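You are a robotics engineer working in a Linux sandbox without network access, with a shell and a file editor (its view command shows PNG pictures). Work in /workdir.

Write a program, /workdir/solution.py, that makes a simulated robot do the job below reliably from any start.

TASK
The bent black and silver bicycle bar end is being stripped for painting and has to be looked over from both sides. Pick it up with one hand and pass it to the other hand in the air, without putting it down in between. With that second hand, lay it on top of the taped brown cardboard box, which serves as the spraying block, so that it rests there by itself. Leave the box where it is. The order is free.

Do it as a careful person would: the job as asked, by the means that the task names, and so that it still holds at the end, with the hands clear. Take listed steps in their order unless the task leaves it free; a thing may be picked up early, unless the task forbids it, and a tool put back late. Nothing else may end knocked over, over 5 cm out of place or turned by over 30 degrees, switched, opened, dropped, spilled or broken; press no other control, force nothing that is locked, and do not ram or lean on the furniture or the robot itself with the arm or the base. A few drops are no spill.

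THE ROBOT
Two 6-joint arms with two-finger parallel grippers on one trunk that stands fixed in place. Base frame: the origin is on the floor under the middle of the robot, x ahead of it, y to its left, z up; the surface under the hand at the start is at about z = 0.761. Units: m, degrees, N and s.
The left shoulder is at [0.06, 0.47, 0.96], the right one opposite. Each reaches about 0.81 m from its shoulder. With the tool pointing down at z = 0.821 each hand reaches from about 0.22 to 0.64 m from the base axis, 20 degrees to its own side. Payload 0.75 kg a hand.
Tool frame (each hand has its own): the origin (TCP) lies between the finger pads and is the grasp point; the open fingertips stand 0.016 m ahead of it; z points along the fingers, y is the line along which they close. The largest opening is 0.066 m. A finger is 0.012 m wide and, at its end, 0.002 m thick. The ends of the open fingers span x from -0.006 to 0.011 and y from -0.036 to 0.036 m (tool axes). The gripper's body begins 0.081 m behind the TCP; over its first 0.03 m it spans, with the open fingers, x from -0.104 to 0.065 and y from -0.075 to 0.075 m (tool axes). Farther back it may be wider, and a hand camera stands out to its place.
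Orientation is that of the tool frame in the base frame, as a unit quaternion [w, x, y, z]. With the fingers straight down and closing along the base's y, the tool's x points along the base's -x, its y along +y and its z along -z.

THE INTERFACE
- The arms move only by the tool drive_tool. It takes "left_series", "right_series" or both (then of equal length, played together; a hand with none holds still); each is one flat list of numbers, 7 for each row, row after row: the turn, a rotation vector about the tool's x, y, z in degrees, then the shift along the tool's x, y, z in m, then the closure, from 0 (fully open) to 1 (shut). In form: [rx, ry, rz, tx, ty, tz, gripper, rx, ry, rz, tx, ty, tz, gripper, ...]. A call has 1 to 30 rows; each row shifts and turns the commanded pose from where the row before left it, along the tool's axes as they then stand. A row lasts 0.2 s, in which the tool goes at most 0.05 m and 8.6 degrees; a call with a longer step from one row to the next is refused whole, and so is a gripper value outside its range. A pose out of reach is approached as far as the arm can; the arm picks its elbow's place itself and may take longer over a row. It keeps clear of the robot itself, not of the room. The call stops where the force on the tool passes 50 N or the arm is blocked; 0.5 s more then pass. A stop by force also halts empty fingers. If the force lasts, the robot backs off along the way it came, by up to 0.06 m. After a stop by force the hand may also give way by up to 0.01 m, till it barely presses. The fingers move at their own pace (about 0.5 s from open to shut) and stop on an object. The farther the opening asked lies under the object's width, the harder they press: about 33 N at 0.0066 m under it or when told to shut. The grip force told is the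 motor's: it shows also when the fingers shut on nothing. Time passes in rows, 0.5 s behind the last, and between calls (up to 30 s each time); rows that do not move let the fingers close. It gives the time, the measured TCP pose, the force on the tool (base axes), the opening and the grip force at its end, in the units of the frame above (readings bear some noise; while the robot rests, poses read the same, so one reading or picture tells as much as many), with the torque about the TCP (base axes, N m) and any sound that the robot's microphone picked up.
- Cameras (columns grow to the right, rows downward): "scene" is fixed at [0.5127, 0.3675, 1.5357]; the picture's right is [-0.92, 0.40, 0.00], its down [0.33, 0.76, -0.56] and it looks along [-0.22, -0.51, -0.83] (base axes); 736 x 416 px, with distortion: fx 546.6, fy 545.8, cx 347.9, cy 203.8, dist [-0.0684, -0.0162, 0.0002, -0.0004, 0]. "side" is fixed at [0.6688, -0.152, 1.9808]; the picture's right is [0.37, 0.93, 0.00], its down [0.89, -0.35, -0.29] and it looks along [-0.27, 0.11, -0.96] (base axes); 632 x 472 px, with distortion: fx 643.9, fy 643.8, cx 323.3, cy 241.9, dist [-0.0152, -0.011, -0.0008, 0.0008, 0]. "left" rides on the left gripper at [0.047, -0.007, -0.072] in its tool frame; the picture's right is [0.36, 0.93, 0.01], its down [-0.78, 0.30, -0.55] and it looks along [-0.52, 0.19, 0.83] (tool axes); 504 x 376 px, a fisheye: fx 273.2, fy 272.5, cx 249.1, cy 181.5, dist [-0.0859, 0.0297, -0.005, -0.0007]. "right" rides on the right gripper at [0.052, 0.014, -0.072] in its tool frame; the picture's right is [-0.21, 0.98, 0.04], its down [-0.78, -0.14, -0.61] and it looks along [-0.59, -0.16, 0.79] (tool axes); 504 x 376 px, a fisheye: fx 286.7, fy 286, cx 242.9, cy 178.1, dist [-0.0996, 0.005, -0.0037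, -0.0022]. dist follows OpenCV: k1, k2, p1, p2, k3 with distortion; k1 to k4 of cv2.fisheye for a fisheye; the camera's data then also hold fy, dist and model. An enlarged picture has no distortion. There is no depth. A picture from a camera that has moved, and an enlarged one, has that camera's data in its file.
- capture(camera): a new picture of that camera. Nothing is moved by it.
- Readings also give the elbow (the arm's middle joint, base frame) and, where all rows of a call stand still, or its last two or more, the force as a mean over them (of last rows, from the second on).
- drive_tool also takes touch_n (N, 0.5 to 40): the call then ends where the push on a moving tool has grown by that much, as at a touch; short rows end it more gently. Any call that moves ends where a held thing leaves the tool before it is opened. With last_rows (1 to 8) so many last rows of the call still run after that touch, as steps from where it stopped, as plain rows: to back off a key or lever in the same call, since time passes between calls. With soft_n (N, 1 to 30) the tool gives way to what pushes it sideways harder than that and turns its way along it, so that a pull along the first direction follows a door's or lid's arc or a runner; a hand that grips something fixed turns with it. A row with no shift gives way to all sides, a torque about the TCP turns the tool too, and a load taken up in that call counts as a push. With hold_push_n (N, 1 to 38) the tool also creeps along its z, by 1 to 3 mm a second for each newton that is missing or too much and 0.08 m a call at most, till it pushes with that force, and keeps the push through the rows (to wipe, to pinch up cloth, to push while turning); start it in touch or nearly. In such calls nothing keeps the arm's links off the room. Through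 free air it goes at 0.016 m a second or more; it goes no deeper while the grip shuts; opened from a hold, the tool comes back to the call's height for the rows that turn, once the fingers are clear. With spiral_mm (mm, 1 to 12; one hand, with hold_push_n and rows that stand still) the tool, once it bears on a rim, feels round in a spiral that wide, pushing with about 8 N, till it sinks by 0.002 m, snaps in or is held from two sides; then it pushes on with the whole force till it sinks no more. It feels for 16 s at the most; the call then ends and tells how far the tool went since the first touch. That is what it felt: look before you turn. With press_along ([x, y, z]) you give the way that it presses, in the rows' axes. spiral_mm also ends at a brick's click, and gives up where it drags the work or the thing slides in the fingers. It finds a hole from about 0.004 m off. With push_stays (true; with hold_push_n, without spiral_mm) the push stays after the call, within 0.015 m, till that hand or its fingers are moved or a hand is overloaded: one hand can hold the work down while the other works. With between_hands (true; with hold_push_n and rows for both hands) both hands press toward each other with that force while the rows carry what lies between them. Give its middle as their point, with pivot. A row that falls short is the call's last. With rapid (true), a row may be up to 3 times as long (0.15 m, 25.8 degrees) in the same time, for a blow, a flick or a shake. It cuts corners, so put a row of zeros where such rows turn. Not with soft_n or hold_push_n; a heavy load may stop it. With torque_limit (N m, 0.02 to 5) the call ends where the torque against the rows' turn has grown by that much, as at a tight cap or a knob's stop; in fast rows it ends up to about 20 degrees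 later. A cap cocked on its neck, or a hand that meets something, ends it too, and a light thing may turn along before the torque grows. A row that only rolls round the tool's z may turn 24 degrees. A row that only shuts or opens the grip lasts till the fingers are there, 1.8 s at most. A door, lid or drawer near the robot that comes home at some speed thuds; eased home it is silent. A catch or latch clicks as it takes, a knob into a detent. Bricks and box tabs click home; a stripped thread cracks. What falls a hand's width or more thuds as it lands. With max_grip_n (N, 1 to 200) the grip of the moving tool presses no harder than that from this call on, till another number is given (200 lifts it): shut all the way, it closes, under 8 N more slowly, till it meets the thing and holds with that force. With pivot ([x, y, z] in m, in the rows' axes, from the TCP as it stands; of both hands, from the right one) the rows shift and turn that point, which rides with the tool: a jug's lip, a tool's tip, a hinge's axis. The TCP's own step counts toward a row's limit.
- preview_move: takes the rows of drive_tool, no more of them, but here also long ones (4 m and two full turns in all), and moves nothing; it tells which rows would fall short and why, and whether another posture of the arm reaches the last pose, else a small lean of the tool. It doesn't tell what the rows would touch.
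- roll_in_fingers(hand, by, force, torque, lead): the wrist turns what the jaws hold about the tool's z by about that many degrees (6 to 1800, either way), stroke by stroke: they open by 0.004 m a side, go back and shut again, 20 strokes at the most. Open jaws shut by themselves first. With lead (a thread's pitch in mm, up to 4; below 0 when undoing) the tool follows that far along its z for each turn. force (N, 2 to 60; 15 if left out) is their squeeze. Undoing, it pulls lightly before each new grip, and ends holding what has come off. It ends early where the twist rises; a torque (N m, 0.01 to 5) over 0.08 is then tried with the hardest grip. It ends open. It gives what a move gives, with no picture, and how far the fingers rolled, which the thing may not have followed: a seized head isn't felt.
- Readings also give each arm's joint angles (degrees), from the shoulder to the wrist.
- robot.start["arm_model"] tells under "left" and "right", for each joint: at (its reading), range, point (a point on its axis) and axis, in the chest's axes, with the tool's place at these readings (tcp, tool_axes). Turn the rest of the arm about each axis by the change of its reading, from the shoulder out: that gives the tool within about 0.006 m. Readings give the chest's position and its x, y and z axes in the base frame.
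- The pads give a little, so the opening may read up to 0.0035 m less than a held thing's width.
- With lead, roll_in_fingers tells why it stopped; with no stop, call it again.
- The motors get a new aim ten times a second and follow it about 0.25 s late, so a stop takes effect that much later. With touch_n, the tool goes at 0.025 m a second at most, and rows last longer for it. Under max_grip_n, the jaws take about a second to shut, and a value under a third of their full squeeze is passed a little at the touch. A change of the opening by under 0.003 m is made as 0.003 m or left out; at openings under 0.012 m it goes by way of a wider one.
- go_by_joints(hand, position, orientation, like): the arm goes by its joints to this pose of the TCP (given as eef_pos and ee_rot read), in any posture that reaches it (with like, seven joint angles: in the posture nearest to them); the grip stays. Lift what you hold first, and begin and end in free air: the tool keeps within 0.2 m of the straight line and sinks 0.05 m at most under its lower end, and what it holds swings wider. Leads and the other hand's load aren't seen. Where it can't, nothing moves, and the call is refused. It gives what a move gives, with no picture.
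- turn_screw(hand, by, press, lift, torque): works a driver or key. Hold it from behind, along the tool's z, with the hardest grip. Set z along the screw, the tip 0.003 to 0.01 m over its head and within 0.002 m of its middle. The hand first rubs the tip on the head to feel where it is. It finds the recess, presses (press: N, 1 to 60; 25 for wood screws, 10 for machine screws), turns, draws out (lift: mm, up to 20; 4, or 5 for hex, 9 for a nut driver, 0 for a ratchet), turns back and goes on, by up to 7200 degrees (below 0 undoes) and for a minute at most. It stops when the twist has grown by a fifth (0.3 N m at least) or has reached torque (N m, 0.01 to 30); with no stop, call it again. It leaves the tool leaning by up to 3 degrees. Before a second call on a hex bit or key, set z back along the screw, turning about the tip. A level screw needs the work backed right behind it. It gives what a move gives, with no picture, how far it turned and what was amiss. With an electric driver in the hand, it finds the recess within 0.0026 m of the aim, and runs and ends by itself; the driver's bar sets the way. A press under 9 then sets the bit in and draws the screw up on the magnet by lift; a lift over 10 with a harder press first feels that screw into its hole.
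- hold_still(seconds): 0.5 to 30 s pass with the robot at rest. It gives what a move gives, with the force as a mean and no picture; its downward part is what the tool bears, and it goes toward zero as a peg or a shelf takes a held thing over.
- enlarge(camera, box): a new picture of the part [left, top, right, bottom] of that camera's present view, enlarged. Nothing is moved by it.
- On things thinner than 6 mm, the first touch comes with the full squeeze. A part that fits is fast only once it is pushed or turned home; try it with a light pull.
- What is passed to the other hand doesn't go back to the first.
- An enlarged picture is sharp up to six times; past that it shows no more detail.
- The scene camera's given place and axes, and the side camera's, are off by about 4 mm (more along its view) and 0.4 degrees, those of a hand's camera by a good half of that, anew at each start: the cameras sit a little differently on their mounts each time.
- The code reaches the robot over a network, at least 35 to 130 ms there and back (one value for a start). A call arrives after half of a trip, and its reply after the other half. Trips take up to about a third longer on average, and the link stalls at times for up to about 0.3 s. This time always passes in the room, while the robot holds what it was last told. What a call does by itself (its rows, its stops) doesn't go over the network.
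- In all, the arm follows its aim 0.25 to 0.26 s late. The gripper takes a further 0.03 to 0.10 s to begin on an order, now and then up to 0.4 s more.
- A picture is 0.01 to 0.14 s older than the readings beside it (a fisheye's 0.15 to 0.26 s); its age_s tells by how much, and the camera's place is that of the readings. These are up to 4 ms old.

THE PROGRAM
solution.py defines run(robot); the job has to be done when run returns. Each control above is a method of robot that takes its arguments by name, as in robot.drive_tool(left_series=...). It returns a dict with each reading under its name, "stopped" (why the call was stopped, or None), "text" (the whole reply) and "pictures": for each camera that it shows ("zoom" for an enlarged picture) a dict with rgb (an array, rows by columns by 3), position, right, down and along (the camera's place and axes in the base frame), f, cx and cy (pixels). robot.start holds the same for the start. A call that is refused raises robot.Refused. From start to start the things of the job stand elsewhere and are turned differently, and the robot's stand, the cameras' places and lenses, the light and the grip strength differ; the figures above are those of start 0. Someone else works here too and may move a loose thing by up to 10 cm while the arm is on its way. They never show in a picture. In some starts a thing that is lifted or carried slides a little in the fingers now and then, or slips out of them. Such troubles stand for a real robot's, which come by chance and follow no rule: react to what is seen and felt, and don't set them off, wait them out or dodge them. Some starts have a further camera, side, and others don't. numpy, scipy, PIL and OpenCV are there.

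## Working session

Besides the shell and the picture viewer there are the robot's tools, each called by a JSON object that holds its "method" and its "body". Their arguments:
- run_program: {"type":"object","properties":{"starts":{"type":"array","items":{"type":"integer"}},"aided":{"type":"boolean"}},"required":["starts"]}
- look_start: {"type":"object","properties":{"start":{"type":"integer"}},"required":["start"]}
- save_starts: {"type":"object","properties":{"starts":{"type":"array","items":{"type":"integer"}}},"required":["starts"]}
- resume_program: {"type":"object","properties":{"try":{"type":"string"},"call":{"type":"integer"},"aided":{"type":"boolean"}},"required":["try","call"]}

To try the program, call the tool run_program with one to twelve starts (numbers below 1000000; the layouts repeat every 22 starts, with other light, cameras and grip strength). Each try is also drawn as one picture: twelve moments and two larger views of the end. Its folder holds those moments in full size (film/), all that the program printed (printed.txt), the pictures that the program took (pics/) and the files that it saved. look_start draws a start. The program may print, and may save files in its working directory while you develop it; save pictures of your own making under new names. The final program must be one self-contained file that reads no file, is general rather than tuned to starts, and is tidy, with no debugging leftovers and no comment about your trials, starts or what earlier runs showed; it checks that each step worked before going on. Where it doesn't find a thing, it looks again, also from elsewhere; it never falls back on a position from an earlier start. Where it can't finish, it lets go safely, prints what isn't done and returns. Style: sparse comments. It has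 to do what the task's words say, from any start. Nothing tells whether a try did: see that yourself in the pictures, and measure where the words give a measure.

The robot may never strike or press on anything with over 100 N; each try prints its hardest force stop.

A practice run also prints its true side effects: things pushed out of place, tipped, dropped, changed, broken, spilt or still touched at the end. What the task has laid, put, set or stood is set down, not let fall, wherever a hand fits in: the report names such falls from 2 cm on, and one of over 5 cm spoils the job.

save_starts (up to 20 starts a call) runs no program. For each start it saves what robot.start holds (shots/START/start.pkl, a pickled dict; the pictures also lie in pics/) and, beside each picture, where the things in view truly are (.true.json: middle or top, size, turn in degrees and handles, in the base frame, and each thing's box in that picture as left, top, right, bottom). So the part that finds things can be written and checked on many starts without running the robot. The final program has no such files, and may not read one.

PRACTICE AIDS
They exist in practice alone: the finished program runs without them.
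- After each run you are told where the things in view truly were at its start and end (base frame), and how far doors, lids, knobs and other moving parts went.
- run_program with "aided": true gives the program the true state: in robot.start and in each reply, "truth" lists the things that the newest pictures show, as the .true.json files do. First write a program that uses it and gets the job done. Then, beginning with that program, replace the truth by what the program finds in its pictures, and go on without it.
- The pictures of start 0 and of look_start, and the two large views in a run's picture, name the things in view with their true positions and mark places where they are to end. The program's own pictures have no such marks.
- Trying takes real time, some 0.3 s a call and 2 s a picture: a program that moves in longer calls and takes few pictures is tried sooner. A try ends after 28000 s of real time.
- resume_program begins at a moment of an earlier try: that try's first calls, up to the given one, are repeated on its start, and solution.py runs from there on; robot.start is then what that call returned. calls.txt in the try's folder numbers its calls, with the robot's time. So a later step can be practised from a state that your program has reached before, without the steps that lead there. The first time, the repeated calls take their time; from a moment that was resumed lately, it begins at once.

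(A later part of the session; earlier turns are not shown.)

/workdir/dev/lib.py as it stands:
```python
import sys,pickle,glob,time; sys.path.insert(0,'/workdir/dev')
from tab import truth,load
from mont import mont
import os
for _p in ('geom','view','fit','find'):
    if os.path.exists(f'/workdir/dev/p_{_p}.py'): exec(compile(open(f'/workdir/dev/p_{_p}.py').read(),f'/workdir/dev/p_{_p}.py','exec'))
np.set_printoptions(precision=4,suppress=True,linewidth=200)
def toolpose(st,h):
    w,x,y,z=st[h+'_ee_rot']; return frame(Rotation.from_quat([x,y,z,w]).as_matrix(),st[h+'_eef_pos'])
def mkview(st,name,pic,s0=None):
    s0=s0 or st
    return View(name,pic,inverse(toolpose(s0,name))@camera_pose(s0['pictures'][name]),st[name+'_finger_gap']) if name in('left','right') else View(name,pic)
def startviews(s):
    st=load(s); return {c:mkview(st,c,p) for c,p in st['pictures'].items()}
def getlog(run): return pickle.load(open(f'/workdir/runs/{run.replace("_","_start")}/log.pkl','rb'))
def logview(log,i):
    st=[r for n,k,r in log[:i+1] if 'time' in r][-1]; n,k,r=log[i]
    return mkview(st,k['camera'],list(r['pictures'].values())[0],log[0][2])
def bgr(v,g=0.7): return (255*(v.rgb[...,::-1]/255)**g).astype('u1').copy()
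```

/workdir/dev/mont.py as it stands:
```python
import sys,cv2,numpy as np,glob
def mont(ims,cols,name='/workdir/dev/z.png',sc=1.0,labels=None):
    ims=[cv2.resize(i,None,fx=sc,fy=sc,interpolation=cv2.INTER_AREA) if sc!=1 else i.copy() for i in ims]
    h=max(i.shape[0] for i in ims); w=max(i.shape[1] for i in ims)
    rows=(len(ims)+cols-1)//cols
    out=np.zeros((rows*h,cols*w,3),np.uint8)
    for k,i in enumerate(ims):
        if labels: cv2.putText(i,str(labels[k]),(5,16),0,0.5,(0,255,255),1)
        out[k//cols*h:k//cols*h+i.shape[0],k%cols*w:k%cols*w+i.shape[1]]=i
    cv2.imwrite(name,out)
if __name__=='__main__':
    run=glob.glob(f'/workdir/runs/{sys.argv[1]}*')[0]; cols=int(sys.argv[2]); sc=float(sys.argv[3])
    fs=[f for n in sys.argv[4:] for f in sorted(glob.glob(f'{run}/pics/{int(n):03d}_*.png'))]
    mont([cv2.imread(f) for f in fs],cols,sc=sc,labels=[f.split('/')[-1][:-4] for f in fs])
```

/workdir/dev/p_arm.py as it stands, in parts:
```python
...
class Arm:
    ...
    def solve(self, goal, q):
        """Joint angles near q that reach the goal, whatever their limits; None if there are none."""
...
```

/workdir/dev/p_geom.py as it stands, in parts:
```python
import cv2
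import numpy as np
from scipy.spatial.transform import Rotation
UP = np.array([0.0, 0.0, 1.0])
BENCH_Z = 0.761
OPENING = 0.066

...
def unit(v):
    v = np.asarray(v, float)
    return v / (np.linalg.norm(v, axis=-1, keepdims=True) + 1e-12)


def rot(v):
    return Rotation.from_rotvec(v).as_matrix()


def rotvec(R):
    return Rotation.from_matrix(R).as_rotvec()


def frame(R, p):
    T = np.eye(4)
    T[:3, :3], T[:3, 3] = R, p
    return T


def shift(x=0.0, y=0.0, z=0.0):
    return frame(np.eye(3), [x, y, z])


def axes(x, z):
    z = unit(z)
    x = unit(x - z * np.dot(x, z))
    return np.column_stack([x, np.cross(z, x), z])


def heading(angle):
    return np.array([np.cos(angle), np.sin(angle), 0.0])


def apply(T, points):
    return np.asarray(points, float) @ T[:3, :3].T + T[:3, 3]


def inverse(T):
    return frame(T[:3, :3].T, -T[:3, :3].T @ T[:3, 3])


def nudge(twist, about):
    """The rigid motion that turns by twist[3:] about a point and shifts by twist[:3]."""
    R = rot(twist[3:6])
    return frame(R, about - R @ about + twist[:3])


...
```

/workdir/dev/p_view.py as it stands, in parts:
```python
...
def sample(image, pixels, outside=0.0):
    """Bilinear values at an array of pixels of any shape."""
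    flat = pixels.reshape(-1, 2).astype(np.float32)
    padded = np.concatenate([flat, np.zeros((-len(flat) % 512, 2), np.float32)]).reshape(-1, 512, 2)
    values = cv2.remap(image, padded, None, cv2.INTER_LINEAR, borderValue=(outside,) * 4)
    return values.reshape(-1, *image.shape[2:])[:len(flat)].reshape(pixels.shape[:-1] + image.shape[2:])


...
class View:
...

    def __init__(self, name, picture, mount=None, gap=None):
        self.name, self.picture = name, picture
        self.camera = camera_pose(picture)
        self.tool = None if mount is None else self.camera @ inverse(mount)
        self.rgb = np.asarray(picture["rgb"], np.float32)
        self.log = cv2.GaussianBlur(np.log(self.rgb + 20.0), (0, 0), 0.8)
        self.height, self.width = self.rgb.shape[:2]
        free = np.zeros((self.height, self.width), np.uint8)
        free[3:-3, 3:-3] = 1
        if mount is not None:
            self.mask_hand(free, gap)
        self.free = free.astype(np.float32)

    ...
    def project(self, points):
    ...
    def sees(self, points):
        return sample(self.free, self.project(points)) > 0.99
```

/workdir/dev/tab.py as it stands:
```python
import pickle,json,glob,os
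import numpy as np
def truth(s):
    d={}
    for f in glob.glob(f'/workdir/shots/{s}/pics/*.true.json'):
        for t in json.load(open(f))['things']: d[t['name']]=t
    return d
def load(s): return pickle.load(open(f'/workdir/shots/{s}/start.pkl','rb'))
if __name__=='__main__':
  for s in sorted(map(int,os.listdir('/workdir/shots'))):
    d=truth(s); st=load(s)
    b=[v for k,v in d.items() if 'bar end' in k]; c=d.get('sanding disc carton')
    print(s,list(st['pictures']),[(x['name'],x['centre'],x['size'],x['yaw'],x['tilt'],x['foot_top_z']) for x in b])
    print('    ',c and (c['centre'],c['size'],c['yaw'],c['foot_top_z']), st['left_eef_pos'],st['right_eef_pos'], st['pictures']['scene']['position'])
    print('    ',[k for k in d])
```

```bash
cd /workdir/dev; cat > p_fit.py <<'E'

# ------------------------------------------------------------------- shapes

def dot(a, b):
    return np.sum(a * b, axis=-1, keepdims=True)


def tube_sides(centres, tangents, radius, eye):
    """Points and outward normals where the lines of sight graze a tube."""
    to_eye = eye - centres
    to_eye = to_eye - tangents * dot(to_eye, tangents)
    lean = np.minimum(radius / np.linalg.norm(to_eye, axis=1, keepdims=True), 0.99)
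    across = np.cross(tangents, unit(to_eye)) * np.sqrt(1 - lean ** 2)
    normals = np.vstack([lean * unit(to_eye) + across, lean * unit(to_eye) - across])
    along = np.broadcast_to(tangents, centres.shape)
    return np.vstack([centres, centres]) + radius * normals, np.vstack([along, along]), normals


def rim(centre, axis, radius, eye, count):
    """The part of a cylinder's end rim that lies on its outline."""
    angles = np.arange(count)[:, None] * 2 * np.pi / count
    u = unit(np.cross(axis, [1.0, 0.0, 0.0]))
    radial = u * np.cos(angles) + np.cross(axis, u) * np.sin(angles)
    points = centre + radius * radial
    keep = (dot(eye - points, axis) * dot(eye - points, radial))[:, 0] < 0
    return points[keep], np.cross(axis, radial[keep]), unit(radial[keep] + axis)


class Bar:
    """The bar end. Origin in the clamp ring, x along the black tube, y to the side of the silver leg."""

    tube, ring, ring_half, lug, lug_half, lug_at = 0.0111, 0.0165, 0.012, 0.0075, 0.008, -0.0225
    corner, leg, bend, bend_radius = np.array([0.114, 0.0, 0.0]), 0.075, np.radians(55), 0.04
    middle = np.array([0.065, 0.012, 0.0])
    sizes = [np.full(3, s) for s in (0.95, 1.0, 1.05)]

    @classmethod
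    def spine(cls):
        lead = cls.bend_radius * np.tan(cls.bend / 2)
        start, arc = cls.corner[0] - lead, cls.bend_radius * cls.bend
        s = np.linspace(0.02, start + arc + cls.leg - lead - 0.003, 42)[:, None]
        angle = np.clip((s - start) / cls.bend_radius, 0, cls.bend)
        tangents = np.hstack([np.cos(angle), np.sin(angle), 0 * s])
        centres = np.hstack([start + cls.bend_radius * np.sin(angle), cls.bend_radius * (1 - np.cos(angle)), 0 * s])
        return centres + tangents * (s - start - angle * cls.bend_radius), tangents

    @classmethod
    def depth(cls, points):
        """How far the points lie inside the part."""
        x, y, z = np.moveaxis(points, -1, 0)
        u = (points - cls.corner) @ heading(cls.bend)
        v = (points - cls.corner) @ heading(cls.bend + np.pi / 2)
        return np.max([np.minimum(cls.tube - np.hypot(y, z), np.minimum(x, 0.095 - x)),
                       np.minimum(cls.tube - np.hypot(v, z), np.minimum(u - 0.02, cls.leg - u)),
                       np.minimum(cls.ring - np.hypot(x, z), cls.ring_half - np.abs(y)),
                       np.minimum(cls.lug - np.hypot(x - cls.lug_at, y), cls.lug_half - np.abs(z))], axis=0)

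    @classmethod
    def outline(cls, eye):
        """Outline points seen from the eye, their tangents and normals, and whether they are black."""
        y, out = np.array([0.0, 1.0, 0.0]), heading(cls.bend)
        lug, tip = np.array([cls.lug_at, 0, 0]), cls.corner + cls.leg * out
        parts = [tube_sides(*cls.spine(), cls.tube, eye),
                 tube_sides(np.linspace(-0.011, 0.011, 8)[:, None] * y, y, cls.ring, eye),
                 tube_sides(lug + np.array([[-0.004], [0.004]]) * UP, UP, cls.lug, eye),
                 rim(tip, out, cls.tube, eye, 20)]
        for side in (-1, 1):
            parts += [rim(side * cls.ring_half * y, side * y, cls.ring, eye, 24),
                      rim(lug + side * cls.lug_half * UP, side * UP, cls.lug, eye, 18)]
        points, tangents, normals = (np.vstack(p) for p in zip(*parts))
        rays = points + unit(eye - points) * np.linspace(-0.04, 0.04, 33)[:, None, None]
        keep = cls.depth(rays).max(0) < 0.0005
        black = (points[:, 0] < 0.088) | ((points - tip) @ out > -0.001)
        return points[keep], tangents[keep], normals[keep], black[keep]

    @classmethod
    def lying(cls, point, yaw, face, surface):
        """Its pose at rest with the middle of the black part over the point; face is 1 or -1."""
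        R = axes(heading(yaw), face * UP) @ rot(face * np.radians([2.2, 2.9, 0.0]))
        return frame(R, np.r_[point[:2], surface + cls.ring] - 0.033 * heading(yaw))

    @classmethod
    def likeness(cls, view, pose):
        """From 0 to 1: is the tube dark, and the leg and the surroundings lighter?"""
        s = np.linspace(0, 1, 12)[:, None]
        y = np.array([0.0, 1.0, 0.0])
        black = np.vstack([s * [0.09, 0, 0] + [-0.01, d, 0] for d in (-0.007, -0.003, 0.003, 0.007)])
        leg = np.vstack([cls.corner + (0.02 + 0.045 * s) * heading(cls.bend) + d * y for d in (-0.008, 0, 0.008)])
        levels = []
        for points in (black, leg, np.vstack([black + 0.03 * y, black - 0.03 * y])):
            values = view.colours(apply(pose, points))
            levels.append(np.median(values.mean(1)) if len(values) > 8 else np.nan)
        return float(np.prod(np.nan_to_num(np.clip((levels[1:] - levels[0]) / np.array([0.3, 0.4]), 0, 1), nan=1.0)))

    @staticmethod
    def candidates(view, surface, count=3):
        """Poses to try at the most striking dark strips of a picture."""
        plan = Plan(view, np.r_[WORK_AREA[0], surface + 0.013], WORK_AREA[1], 0.003)
        grey = np.minimum(plan.log.mean(2), np.percentile(plan.log.mean(2)[plan.free], 75))
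        rows, cols = (np.indices((61, 61)) - 30) * plan.cell
        yaws, responses = np.radians(np.arange(0, 180, 7.5)), []
        for yaw in yaws:
            u, v = cols * np.cos(yaw) + rows * np.sin(yaw), rows * np.cos(yaw) - cols * np.sin(yaw)
            strip, left, right = (plan.mean(grey, (np.abs(u) < 0.058) & (np.abs(v - d) < 0.009)) for d in (0, -0.03, 0.03))
            responses.append(np.nan_to_num(np.minimum(left, right) - strip))
        for row, col in plan.peaks(np.max(responses, axis=0), count, 0.12):
            yaw = yaws[np.argmax([r[row, col] for r in responses])]
            for turn in (0, np.pi):
                for face in (1, -1):
                    yield Bar.lying(plan.points[row, col], yaw + turn, face, surface), 15


class Box:
    """The carton at its usual size. Origin in the middle of its top, x along the tape."""

    size = np.array([0.157, 0.108, 0.07])
    middle = np.zeros(3)
    sizes = [np.array([a, b, 1.0]) for a in (0.93, 0.965, 1.0, 1.035, 1.07) for b in (0.93, 0.975, 1.02, 1.065)]

    @classmethod
    def outline(cls, eye):
        centre, basis = -cls.size * UP / 2, np.eye(3)
        parts = []
        for along, a, b in ((0, 1, 2), (1, 0, 2), (2, 0, 1)):
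            run = np.linspace(-0.46, 0.46, int(cls.size[along] / 0.006))[:, None] * cls.size[along] * basis[along]
            for first in (-basis[a], basis[a]):
                for second in (-basis[b], basis[b]):
                    middle = centre + (first + second) * cls.size / 2
                    if max(unit(eye - middle) @ first, unit(eye - middle) @ second) > 0.12:
                        points = middle + run[::1 if second[2] > 0 else 2]
                        parts.append([points, *(np.tile(v, (len(points), 1)) for v in (basis[along], first + second))])
        points, tangents, normals = (np.vstack(p) for p in zip(*parts))
        return points, tangents, normals, np.zeros(len(points), bool)

    @staticmethod
    def brown(colours, bench):
        red, green, blue = np.moveaxis(colours - bench, -1, 0)
        return (red - blue > 0.17) & (green - blue > 0.06) & (red - green > 0.04) & (red - green < 0.6) & (red > -0.9)

    @classmethod
    def likeness(cls, view, pose):
        """From 0 to 1: is the top brown, and the bench round it not?"""
        grid = np.stack(np.meshgrid(np.linspace(-1, 1, 21), np.linspace(-1, 1, 21), [0.0]), -1).reshape(-1, 3)
        out = np.abs(grid).max(1)
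        top = view.colours(apply(pose, grid[out < 0.45] * cls.size))
        around = view.colours(apply(pose, (grid[out > 0.85] - UP / 2) * cls.size))
        if len(top) < 8 or len(around) < 8:
            return 0.0
        inside, outside = (cls.brown(c, view.bench_colour).mean() for c in (top, around))
        return float(np.clip((inside - outside) / 0.55, 0, 1))

    @staticmethod
    def candidates(view, surface, count=2):
        """Poses to try at the largest brown patches of a picture."""
        plan = Plan(view, np.r_[WORK_AREA[0], surface + Box.size[2]], WORK_AREA[1], 0.004)
        brown = Box.brown(cv2.GaussianBlur(plan.log, (0, 0), 1.0), view.bench_colour).astype(np.float32)
        radius = np.hypot(*(np.indices((81, 81)) - 40)) * plan.cell
        response = plan.mean(brown, radius < 0.07) - 0.7 * np.nan_to_num(plan.mean(brown, np.abs(radius - 0.145) < 0.015))
        for row, col in plan.peaks(np.nan_to_num(response), count, 0.3):
            point = plan.points[row, col]
            slant = (point - view.camera[:3, 3]) / (view.camera[2, 3] - point[2]) * [1, 1, 0]
            yield frame(np.eye(3), point + slant * Box.size[2] / 2), 90


# ------------------------------------------------------------------ finding

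class Plan:
    """A picture redrawn on a level plane, with columns along x and rows along y."""

    def __init__(self, view, centre, half, cell):
        nx, ny = (int(h / cell) for h in half)
        self.cell = cell
        self.points = centre + cell * np.stack(np.meshgrid(np.arange(-nx, nx + 1), np.arange(-ny, ny + 1), [0]), -1)[:, :, 0]
        pixels = view.project(self.points)
        shrink = cell * view.picture["f"] / np.linalg.norm(centre - view.camera[:3, 3])
        self.log = sample(cv2.GaussianBlur(view.log, (0, 0), 0.1 + 0.35 * shrink), pixels)
        self.free = sample(view.free, pixels) > 0.99

    def mean(self, values, window):
        window = (window / window.sum()).astype(np.float32)
        share = cv2.filter2D(self.free.astype(np.float32), -1, window, borderType=cv2.BORDER_CONSTANT)
        total = cv2.filter2D((values * self.free).astype(np.float32), -1, window, borderType=cv2.BORDER_CONSTANT)
        return np.where(share > 0.55, total / np.maximum(share, 0.1), np.nan)

    def peaks(self, response, count, least):
        for _ in range(count):
            row, col = np.unravel_index(np.argmax(response), response.shape)
            if response[row, col] < least:
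                return
            yield row, col
            response = np.where(np.linalg.norm(self.points - self.points[row, col], axis=2) < 0.06, 0, response)


def edge_strength(slope, black):
    """From 0 to 1, out of the outward slope of the log colours; black parts must get lighter outward."""
    light = slope.mean(-1)
    tint = 1.5 * np.linalg.norm(slope - light[..., None], axis=-1)
    size = np.where(black, 0.5 * np.maximum(light, -0.3 * light), np.hypot(light, tint))
    return size ** 2 / (size ** 2 + 0.035 ** 2)


def match(view, shape, pose, reach, turn):
    """Slide and turn the shape's outline over the picture; the best pose and its score."""
    eye, centre = view.camera[:3, 3], apply(pose, shape.middle)
    plan = Plan(view, centre, (reach + 0.16,) * 2, 0.002)
    inner = cv2.erode(plan.free.astype(np.uint8), np.ones((3, 3), np.uint8)) > 0
    dy, dx = np.gradient(plan.log, axis=(0, 1))
    maps = [[cv2.GaussianBlur(np.where(inner, edge_strength(0.6 * (dx * c + dy * s), black), 0.2).astype(np.float32), (0, 0), 0.9)
             for c, s, _ in map(heading, np.arange(16) * np.pi / 8)] for black in (False, True)]
    n, mid = int(reach / plan.cell), len(inner) // 2
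    far = 0.04 * np.sum((np.indices((2 * n + 1,) * 2) / n - 1) ** 2, axis=0)

    def cast(points):
        return (eye + (points - eye) * (centre[2] - eye[2]) / (points[:, 2:] - eye[2]) - centre)[:, :2] / plan.cell

    best = (-1.0, pose, np.ones(3))
    for yaw in np.radians(np.arange(-turn, turn + 1, 3)):
        turned = nudge(np.r_[0, 0, 0, 0, 0, yaw], centre) @ pose
        points, tangents, normals, black = shape.outline(apply(inverse(turned), eye))
        outward = outward_directions(lambda p: cast(apply(turned, p)), points, tangents, normals)
        bins = np.round(np.arctan2(outward[:, 1], outward[:, 0]) * 8 / np.pi).astype(int) % 16
        for size in shape.sizes:
            sized = turned @ shift(*(shape.middle * (1 - size)))
            cells = np.clip(np.round(cast(apply(sized, points * size))), n - mid, mid - n).astype(int) + mid
            total = sum(maps[int(b)][k][y - n:y + n + 1, x - n:x + n + 1] for (x, y), k, b in zip(cells, bins, black))
            total = total / len(points) - far
            row, col = np.unravel_index(np.argmax(total), total.shape)
            if total[row, col] > best[0]:
                best = (total[row, col], shift((col - n) * plan.cell, (row - n) * plan.cell) @ sized, size)
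    return best


def outward_directions(project, points, tangents, normals):
    pixels = project(points)
    across = unit((project(points + 0.001 * tangents) - pixels)[:, ::-1] * [1, -1])
    return across * np.where(dot(across, project(points + 0.001 * normals) - pixels) < 0, -1, 1)


def lever(arm):
    """How a point at this arm from the pivot moves with a shift and a small turn."""
    arm = np.asarray(arm)[..., None, :]
    turn = np.swapaxes(np.cross(np.eye(3), arm), -1, -2)
    return np.concatenate([np.broadcast_to(np.eye(3), turn.shape), turn], axis=-1)


class Belief:
    """Where a shape is. The covariance is of its middle's shift, its turn and its stretch along its axes."""

    def __init__(self, shape, pose, metres, degrees, size=(1.0, 1.0, 1.0)):
        self.shape, self.pose, self.size = shape, pose, np.array(size)
        self.cov = np.diag(np.r_[np.broadcast_to(metres, 3), np.radians(np.broadcast_to(degrees, 3)), 0, 0, 0] ** 2)
        self.cov[6:, 6:] = 0.01 ** 2 if shape is Bar else 0.04 ** 2 * np.eye(3)
        self.scores = {}

    @property
    def middle(self):
        return apply(self.pose, self.shape.middle)

    def moved(self, x):
        return nudge(x, self.middle) @ self.pose, self.size + x[6:]

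    def measure(self, view, x, tolerance):
        """Offsets in pixels from the outline to the nearest clear edges, their weights and their Jacobian."""
        pose, size = self.moved(x)
        points, tangents, normals, black = self.shape.outline(apply(inverse(pose), view.camera[:3, 3]))
        points = points * size
        world = apply(pose, points)
        pixels = view.project(world)
        outward = outward_directions(lambda p: view.project(apply(pose, p)), points, tangents, normals)
        gain = np.hstack([dot(view.project(world + 1e-4 * e) - pixels, outward) / 1e-4 for e in np.eye(3)])
        scale = np.linalg.norm(gain, axis=1, keepdims=True)
        width = np.maximum(tolerance * scale, 1.2)
        span = int(min(3 * np.median(width), 40)) + 6
        offsets = np.arange(-span, span + 0.1, 0.5)
        sideways = outward[:, ::-1] * [1, -1] * np.clip(0.001 * scale, 1, 3)
        lines = pixels[:, None] + offsets[:, None] * outward[:, None]
        profile = np.mean([sample(view.log, lines + k * sideways[:, None]) for k in (-1, -0.5, 0, 0.5, 1)], axis=0)
        slope = np.gradient(profile, 0.5, axis=1)
        steep = np.linalg.norm(slope, axis=2)
        crest = (steep >= np.roll(steep, 1, 1)) & (steep >= np.roll(steep, -1, 1))
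        sharp = 1 - np.minimum(np.roll(steep, 7, 1), np.roll(steep, -7, 1)) / (steep + 1e-6)
        strength = edge_strength(slope * np.clip(sharp, 0, 1)[..., None], black[:, None])
        merit = strength * crest * (sample(view.free, lines) > 0.99) * np.exp(-0.5 * (offsets / width) ** 2)
        seen = view.sees(world)
        jacobian = np.hstack([np.einsum("ni,nij->nj", gain, lever(world - apply(pose, self.shape.middle))),
                              (gain @ pose[:3, :3]) * points])
        return offsets[merit.argmax(1)][seen], merit.max(1)[seen], width[seen, 0], jacobian[seen], seen.mean()

    def update(self, view, reach=0.03, turn=12, least=0.4):
        """Fit the shape to a picture and, if it is there, take that in. Also gives the camera's error."""
        link = np.zeros((9, 6))
        link[:3], link[3:6, 3:] = lever(self.middle - view.pivot), np.eye(3)
        mean, prior = link @ view.error, self.cov + link @ view.doubt @ link.T
        _, pose, size = match(view, self.shape, self.moved(mean)[0], reach, turn)
        x = np.r_[apply(pose, self.shape.middle) - self.middle, rotvec(pose[:3, :3] @ self.pose[:3, :3].T), size - self.size]
        for tolerance in (0.003, 0.003, 0.0025, 0.002, 0.002, 0.0015, 0.0015, 0.001, 0.001, 0.001):
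            offsets, merit, width, jacobian, share = self.measure(view, x, tolerance)
            if share < 0.2:
                return False
            weighted = jacobian.T * merit / width ** 2
            information = weighted @ jacobian
            pull = np.linalg.solve(np.eye(9) + information @ prior, weighted @ offsets + information @ (x - mean))
            x = mean + prior @ pull
        score = merit.mean() * self.shape.likeness(view, self.moved(x)[0])
        self.last = (x, score, share, pull @ prior @ pull, self.moved(x))
        if score < least or pull @ prior @ pull > 45:
            return False
        self.pose, self.size = self.moved(self.cov @ pull)
        self.cov = self.cov - self.cov @ np.linalg.solve(np.eye(9) + information @ prior, information) @ self.cov
        self.camera_error = view.error + view.doubt @ link.T @ pull
        self.scores[view.name] = score * share ** 0.5
        return True

E
python3 - <<'E'
s=open('p_view.py').read()
s=s.replace("mount=None, gap=None):","mount=None, gap=None, error=np.zeros(6)):")
s=s.replace('''        self.rgb = np.asarray''','''        self.pivot = (self.camera if mount is None else self.tool)[:3, 3]
        self.error = error
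        self.doubt = np.diag(np.repeat([0.005, np.radians(0.45)] if mount is None else [0.004, np.radians(3.5)], 3) ** 2)
        self.rgb = np.asarray''')
s=s.rstrip()+'''

    def colours(self, points):
        return sample(self.log, self.project(points))[self.sees(points)]

    @cached_property
    def bench_colour(self):
        """The commonest light tint in the work area."""
        plan = Plan(self, np.r_[WORK_AREA[0], BENCH_Z], (0.15, 0.5), 0.006)
        colours = plan.log[plan.free] if plan.free.sum() > 100 else self.log.reshape(-1, 3)
        colours = colours[colours[:, 2] >= np.percentile(colours[:, 2], 65)]
        return np.median(colours, axis=0)

'''
open('p_view.py','w').write(s)
s=open('p_geom.py').read()
s=s.replace("import cv2\n","from functools import cached_property\n\nimport cv2\n").replace("OPENING =","WORK_AREA = (0.45, -0.03), (0.3, 0.58)\nOPENING =")
open('p_geom.py','w').write(s)
E
cat >> lib.py <<'E'
def truebar(t,zt):
    ex=heading(np.radians(t['yaw'])); face=1 if t['tilt']<90 else -1
    return Bar.lying(np.array(t['centre'])+(0.033-0.068)*ex-0.0295*face*np.cross(UP,ex),np.radians(t['yaw']),face,zt)
def truebox(t): return frame(rot(np.radians(t['yaw'])*UP),[*t['centre'][:2],t['foot_top_z'][1]]),np.array(t['size'])/Box.size
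def draw(v,shape,pose,size,out=300,txt=''):
    P=shape.outline(apply(inverse(pose),v.camera[:3,3]))[0]*size; px=v.project(apply(pose,P)); ok=v.sees(apply(pose,P))
    q=np.clip(px,0,[v.width,v.height]); c=(q.min(0)+q.max(0))/2; h=max((q.max(0)-q.min(0)).max()*0.6,20); k=out/2/h
    im=cv2.warpAffine(bgr(v),np.array([[k,0,out/2-k*c[0]],[0,k,out/2-k*c[1]]]),(out,out),flags=cv2.INTER_CUBIC)
    for p,o in zip((px-c)*k+out/2,ok): cv2.circle(im,tuple(int(round(a*8)) for a in np.clip(p,-999,999)),6,(0,255,0) if o else (0,0,255),-1,cv2.LINE_AA,3)
    cv2.putText(im,txt,(3,out-6),0,0.42,(0,255,255),1)
    return im
E
cat > t_fit.py <<'E'
from lib import *
ims=[]
for run in ('008_0','008_1','008_2','008_16','008_19','007_3'):
    log=getlog(run); T={t['name']:t for t in log[0][2]['truth']}; zt=T['sanding disc carton']['foot_top_z'][0]; B=truebar(T['left bar end'],zt)
    idx=[i for i,(n,k,r) in enumerate(log) if n=='enlarge'][2:4]+[i for i,(n,k,r) in enumerate(log) if n=='capture' and k['camera']=='left'][:3]
    for i in idx:
        v=logview(log,i); b=Belief(Bar,B,0.001,0.7); t=time.time(); ok=b.update(v,0.04); x,sc,sh,m,(P,sz)=b.last
        print(run,i,v.name,ok,'score %.2f share %.2f m %.1f'%(sc,sh,m),'err',np.round(b.camera_error*[1e3,1e3,1e3,57.3,57.3,57.3],1) if ok else '','size %.3f t %.2f'%(sz[0],time.time()-t))
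        ims.append(draw(v,Bar,P,sz,300,f'{run} {i} {v.name} {sc:.2f}'))
mont(ims[:15]+ims[15:20],5)
E
python3 t_fit.py
```

```text
008_0 8 scene True score 0.65 share 1.00 m 2.1 err [ 0.8 -0.2 -3.3  0.2  0.   0.1] size 0.990 t 0.13
008_0 9 side True score 0.51 share 1.00 m 12.9 err [ 1.8  3.5 -5.2  0.2 -0.4  0.2] size 0.973 t 0.11
008_0 11 left False score 0.25 share 0.96 m 7.4 err  size 0.999 t 0.11
008_0 13 left False score 0.34 share 0.78 m 4.2 err  size 0.999 t 0.11
008_0 35 left True score 0.67 share 0.81 m 1.2 err [ 0.5  2.8  0.  -0.3 -0.6  2.6] size 0.998 t 0.11
008_1 10 scene True score 0.58 share 1.00 m 7.6 err [-2.3  5.   0.   0.3 -0.3  0.2] size 0.986 t 0.11
008_1 11 side True score 0.71 share 1.00 m 3.0 err [ 0.5  0.2 -2.7 -0.2  0.   0.1] size 0.986 t 0.12
008_1 13 left False score 0.34 share 0.72 m 5.7 err  size 1.003 t 0.12
008_1 15 left True score 0.42 share 0.65 m 6.4 err [ 7.9 -1.8 -4.2 -1.  -1.3 -1.7] size 0.996 t 0.12
008_1 29 left True score 0.73 share 0.67 m 6.0 err [-2.7 -4.6 -4.9 -0.8 -2.8 -4.3] size 0.996 t 0.12
008_2 9 scene True score 0.72 share 1.00 m 6.6 err [-1.4 -2.3 -5.2  0.2  0.4  0.1] size 0.988 t 0.11
008_2 10 side True score 0.64 share 1.00 m 3.3 err [ 0.6  1.3 -2.9  0.1  0.   0.3] size 0.989 t 0.11
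008_2 13 left True score 0.50 share 0.93 m 2.1 err [ 2.4 -1.  -3.4 -3.   0.4  0.5] size 0.998 t 0.11
008_2 15 left True score 0.61 share 0.85 m 2.3 err [-2.5  2.5 -1.8 -3.3  0.5  1.1] size 0.995 t 0.11
008_2 30 left False score 0.27 share 0.89 m 7.2 err  size 0.997 t 0.11
008_16 8 scene False score 0.37 share 1.00 m 29.7 err  size 1.038 t 0.11
008_16 9 side True score 0.77 share 1.00 m 1.9 err [-2.1 -0.9 -2.5 -0.1  0.1  0. ] size 0.990 t 0.12
008_16 11 left True score 0.63 share 0.94 m 8.2 err [-4.2  5.5 -4.7  0.3 -3.2 -3.3] size 0.989 t 0.11
008_16 13 left True score 0.63 share 0.84 m 3.8 err [-2.8  3.9 -3.6 -0.1 -2.1 -3. ] size 0.994 t 0.12
008_16 28 left True score 0.50 share 0.83 m 3.0 err [-1.6  2.3 -3.8  0.6 -2.3 -3.2] size 0.997 t 0.12
008_19 7 scene True score 0.50 share 1.00 m 3.3 err [-1.8  1.5 -0.  -0.   0.4 -0.4] size 1.001 t 0.12
008_19 8 side True score 0.70 share 1.00 m 4.5 err [ 0.7  0.7 -4.3 -0.2 -0.   0. ] size 0.982 t 0.12
008_19 11 left False score 0.30 share 0.88 m 7.9 err  size 0.992 t 0.11
008_19 13 left False score 0.32 share 0.74 m 4.4 err  size 0.994 t 0.11
008_19 26 left False score 0.37 share 0.74 m 12.6 err  size 0.997 t 0.12
007_3 8 scene True score 0.66 share 1.00 m 2.0 err [ 2.9 -1.  -1.6 -0.1 -0.2  0.1] size 0.989 t 0.11
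007_3 9 side True score 0.48 share 1.00 m 9.5 err [ 0.1  0.9 -6.7  0.  -0.4 -0.1] size 0.976 t 0.12
007_3 13 left True score 0.62 share 0.70 m 4.1 err [ 2.5 -1.4 -4.6 -3.1 -3.3 -0.1] size 0.993 t 0.11
007_3 15 left True score 0.83 share 0.59 m 2.3 err [ 1.6 -2.5 -4.1 -1.4  1.4  1. ] size 0.996 t 0.12
007_3 18 left True score 0.80 share 0.55 m 1.1 err [ 1.4 -3.  -0.6  0.   1.6  1. ] size 0.999 t 0.11
```

View /workdir/dev/z.png

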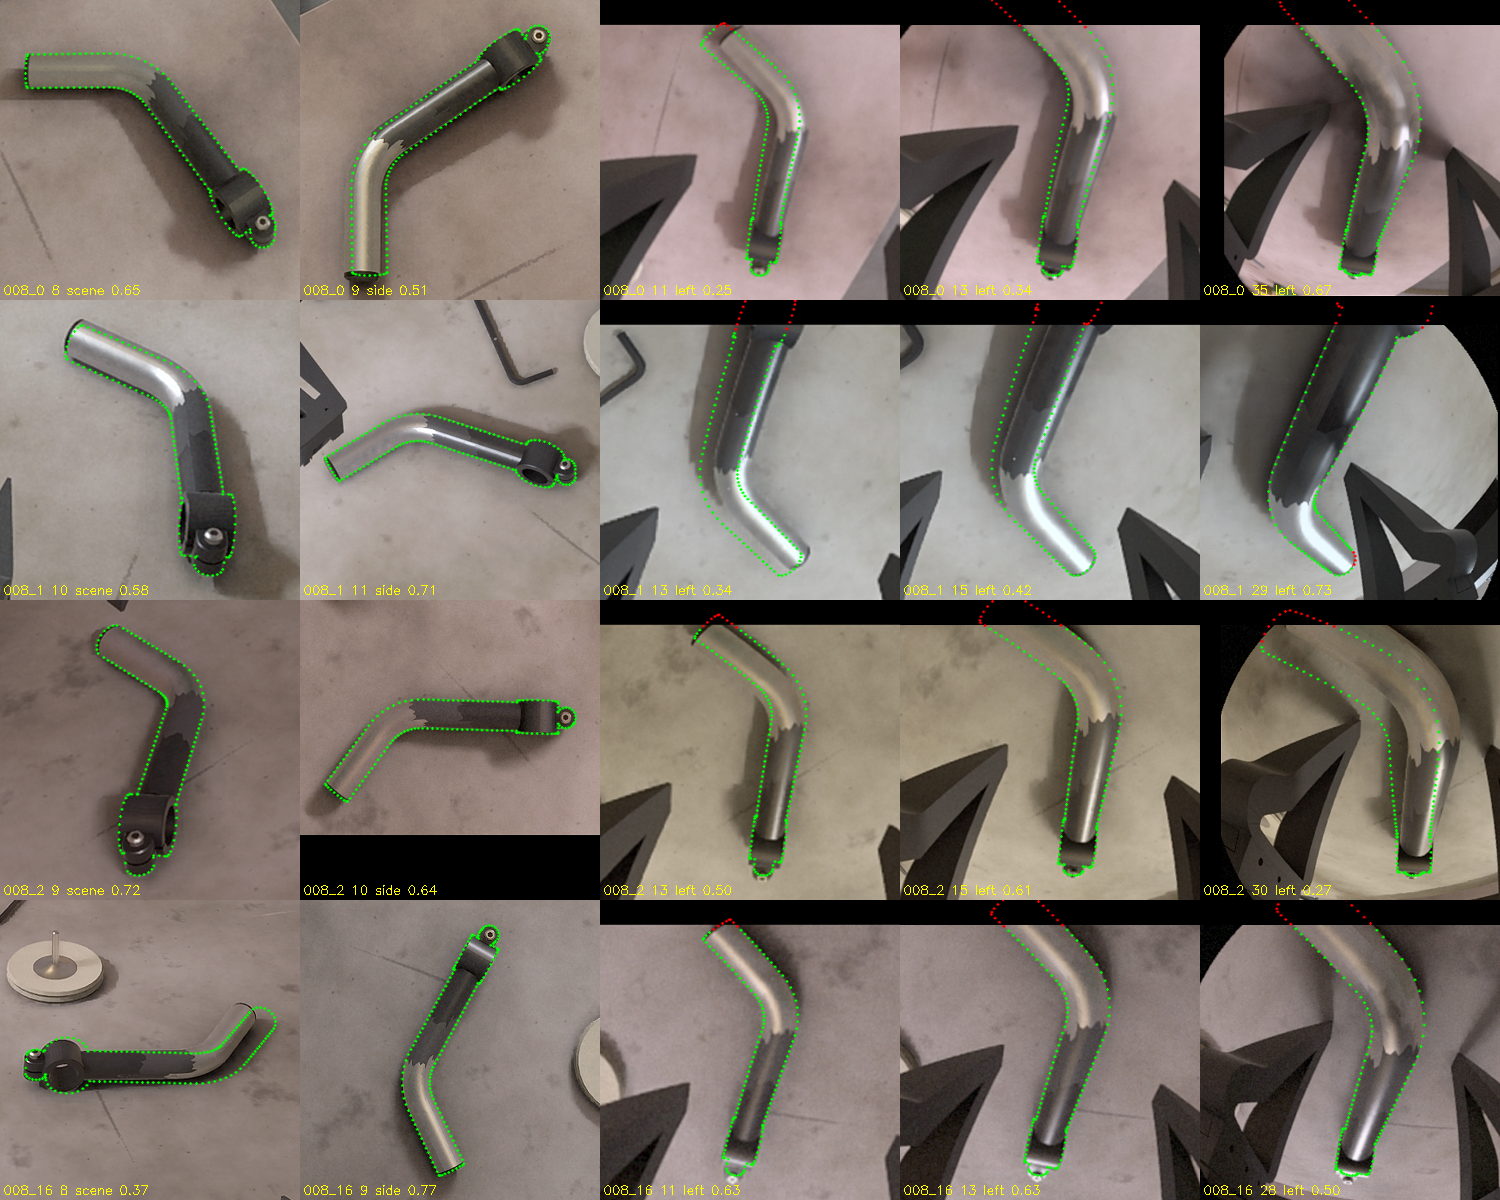

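```bash
cd /workdir; ls; ls dev runs; cat dev/p_geom.py dev/p_arm.py
```

```text
dev
pics
runs
shots
solution.py
start0
dev:
calls.py
clear.py
left_a.png
lib.py
mont.py
p_aided.py
p_arm.py
p_exp.py
p_fit.py
p_geom.py
p_log.py
p_view.py
rect0.py
scene_a.png
sheet.py
show.py
side_a.png
t_fit.py
t_hand.py
t_mask.py
t_v.py
tab.py
z.png

runs:
003_start0
004_start0
005_start0
006_start0
007_start0
007_start1
007_start3
007_start5
008_start0
008_start1
008_start11
008_start16
008_start19
008_start2
008_start7
008_start8
from functools import cached_property

import cv2
import numpy as np
from scipy.spatial.transform import Rotation

UP = np.array([0.0, 0.0, 1.0])
BENCH_Z = 0.761
WORK_AREA = (0.45, -0.03), (0.3, 0.58)
OPENING = 0.066


# ---------------------------------------------------------------- geometry

def unit(v):
    v = np.asarray(v, float)
    return v / (np.linalg.norm(v, axis=-1, keepdims=True) + 1e-12)


def rot(v):
    return Rotation.from_rotvec(v).as_matrix()


def rotvec(R):
    return Rotation.from_matrix(R).as_rotvec()


def frame(R, p):
    T = np.eye(4)
    T[:3, :3], T[:3, 3] = R, p
    return T


def shift(x=0.0, y=0.0, z=0.0):
    return frame(np.eye(3), [x, y, z])


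def axes(x, z):
    z = unit(z)
    x = unit(x - z * np.dot(x, z))
    return np.column_stack([x, np.cross(z, x), z])


def heading(angle):
    return np.array([np.cos(angle), np.sin(angle), 0.0])


def apply(T, points):
    return np.asarray(points, float) @ T[:3, :3].T + T[:3, 3]


def inverse(T):
    return frame(T[:3, :3].T, -T[:3, :3].T @ T[:3, 3])


def nudge(twist, about):
    """The rigid motion that turns by twist[3:] about a point and shifts by twist[:3]."""
    R = rot(twist[3:6])
    return frame(R, about - R @ about + twist[:3])


def wrap(angle):
    return (angle + np.pi) % (2 * np.pi) - np.pi


# -------------------------------------------------------------------- arms

class Failure(Exception):
    pass


class Arm:
    """One arm: its kinematics, its commanded pose and its moves."""

    def __init__(self, job, name):
        self.job, self.name = job, name
        model = job.state["arm_model"][name]
        used = [i for i, a in enumerate(model["axis"]) if np.linalg.norm(a) > 0.5]
        self.used = used
        self.at = np.radians(model["at"])[used]
        self.range = np.radians(model["range"])[used]
        self.points = np.array(model["point"])[used]
        self.axes = unit(np.array(model["axis"])[used])
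        self.tool = frame(axes(np.array(model["tool_axes"][0]), model["tool_axes"][2]), model["tcp"])
        self.chest = shift(*job.state["chest position"])
        self.aim = self.pose
        self.closure = 0.0

    @property
    def pose(self):
        w, x, y, z = self.job.state[self.name + "_ee_rot"]
        return frame(Rotation.from_quat([x, y, z, w]).as_matrix(), self.job.state[self.name + "_eef_pos"])

    @property
    def joints(self):
        return np.radians(self.job.state[self.name + "_joint angles"])[self.used]

    @property
    def gap(self):
        return self.job.state[self.name + "_finger_gap"]

    def solve(self, goal, q):
        """Joint angles near q that reach the goal, whatever their limits; None if there are none."""
        for _ in range(25):
            T, pivots, directions = self.chest, [], []
            for p, a, R in zip(self.points, self.axes, rot(self.axes * (q - self.at)[:, None])):
                pivots.append(apply(T, p))
                directions.append(T[:3, :3] @ a)
                T = T @ frame(R, p - R @ p)
            T = T @ self.tool
            error = np.r_[goal[:3, 3] - T[:3, 3], rotvec(goal[:3, :3] @ T[:3, :3].T)]
            if np.abs(error).max() < 3e-4:
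                return q
            J = np.hstack([np.cross(directions, T[:3, 3] - np.array(pivots)), directions]).T
            step = np.linalg.solve(J.T @ J + 1e-5 * np.eye(6), J.T @ error)
            q = q + step * min(1.0, 0.3 / np.abs(step).max())
        return None

    def route(self, start, q, goal, stride=0.025, turn=7.0):
        """Poses on the straight way to the goal and the last joints, rolling the way the wrist allows."""
        A, B = start[:3, :3], goal[:3, :3]
        normal = np.cross(A[:, 2], B[:, 2])
        swing = unit(normal) * np.arctan2(np.linalg.norm(normal), A[:, 2] @ B[:, 2])
        short = rotvec((rot(swing) @ A).T @ B)[2]
        way = goal[:3, 3] - start[:3, 3]
        for roll in (short, short - np.copysign(2 * np.pi, short)):
            angle = np.degrees(np.hypot(np.linalg.norm(swing), roll))
            n = int(max(np.linalg.norm(way) / stride, angle / turn)) + 1
            poses, joints = [], q
            for t in np.arange(1, n + 1) / n:
                poses.append(frame(rot(t * swing) @ A @ rot(t * roll * UP), start[:3, 3] + t * way))
                joints = self.solve(poses[-1], joints)
                if joints is None or (joints < self.range[:, 0]).any() or (joints > self.range[:, 1]).any():
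                    break
            else:
                return poses, joints
        return None, None

    def within_roll(self, goal, margin=np.radians(4)):
        """The goal, turned a little if it lies in the gap between the wrist's two roll limits."""
        q = self.solve(goal, self.joints)
        if q is None:
            return goal
        limit = self.range[5, 1] - margin
        roll = q[5] if abs(q[5]) < limit + np.radians(14) and abs(q[5] - self.joints[5]) < 0.5 else wrap(q[5])
        excess = roll - np.clip(roll, -limit, limit)
        sense = np.sign(self.axes[5] @ self.tool[:3, 2])
        return goal @ frame(rot(-sense * excess * UP), [0, 0, 0])

    def drive(self, rows, **options):
        series = [float(v) for row in rows for v in (*row, self.closure)]
        return self.job.call("drive_tool", **{self.name + "_series": series}, **options)

    def move(self, goal, stride=0.025, turn=7.0, **options):
        """Command the goal; tells why the move was stopped, or None."""
        poses, _ = self.route(self.aim, self.joints, goal, stride, turn)
        if poses is None:
            raise Failure(f"the {self.name} hand can't reach {np.round(goal[:3, 3], 3)}")
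        for i in range(0, len(poses), 30):
            part = [self.aim] + poses[i:i + 30]
            steps = [inverse(a) @ b for a, b in zip(part, part[1:])]
            reply = self.drive([(*np.degrees(rotvec(s[:3, :3])), *s[:3, 3]) for s in steps], **options)
            self.aim = part[-1]
            if reply["stopped"] or "out of reach" in reply["text"]:
                self.aim = self.pose
                return reply["stopped"] or "out of reach"
        return None

    def step(self, goal, **options):
        """Move by what the reading lacks to the goal, which takes up the sag and lag of the joints."""
        now = self.pose
        R = goal[:3, :3] @ now[:3, :3].T @ self.aim[:3, :3]
        return self.move(frame(R, self.aim[:3, 3] + goal[:3, 3] - now[:3, 3]), **options)

    def settle(self, goal, tolerance=0.003, tries=4, **options):
        for _ in range(tries):
            if np.linalg.norm(goal[:3, 3] - self.pose[:3, 3]) < tolerance:
                break
            stopped = self.step(goal, **options)
            if stopped:
                return stopped
        return None

    def grip(self, closure, **options):
        self.closure = closure
        self.drive([np.zeros(6)] * 3, **options)
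```

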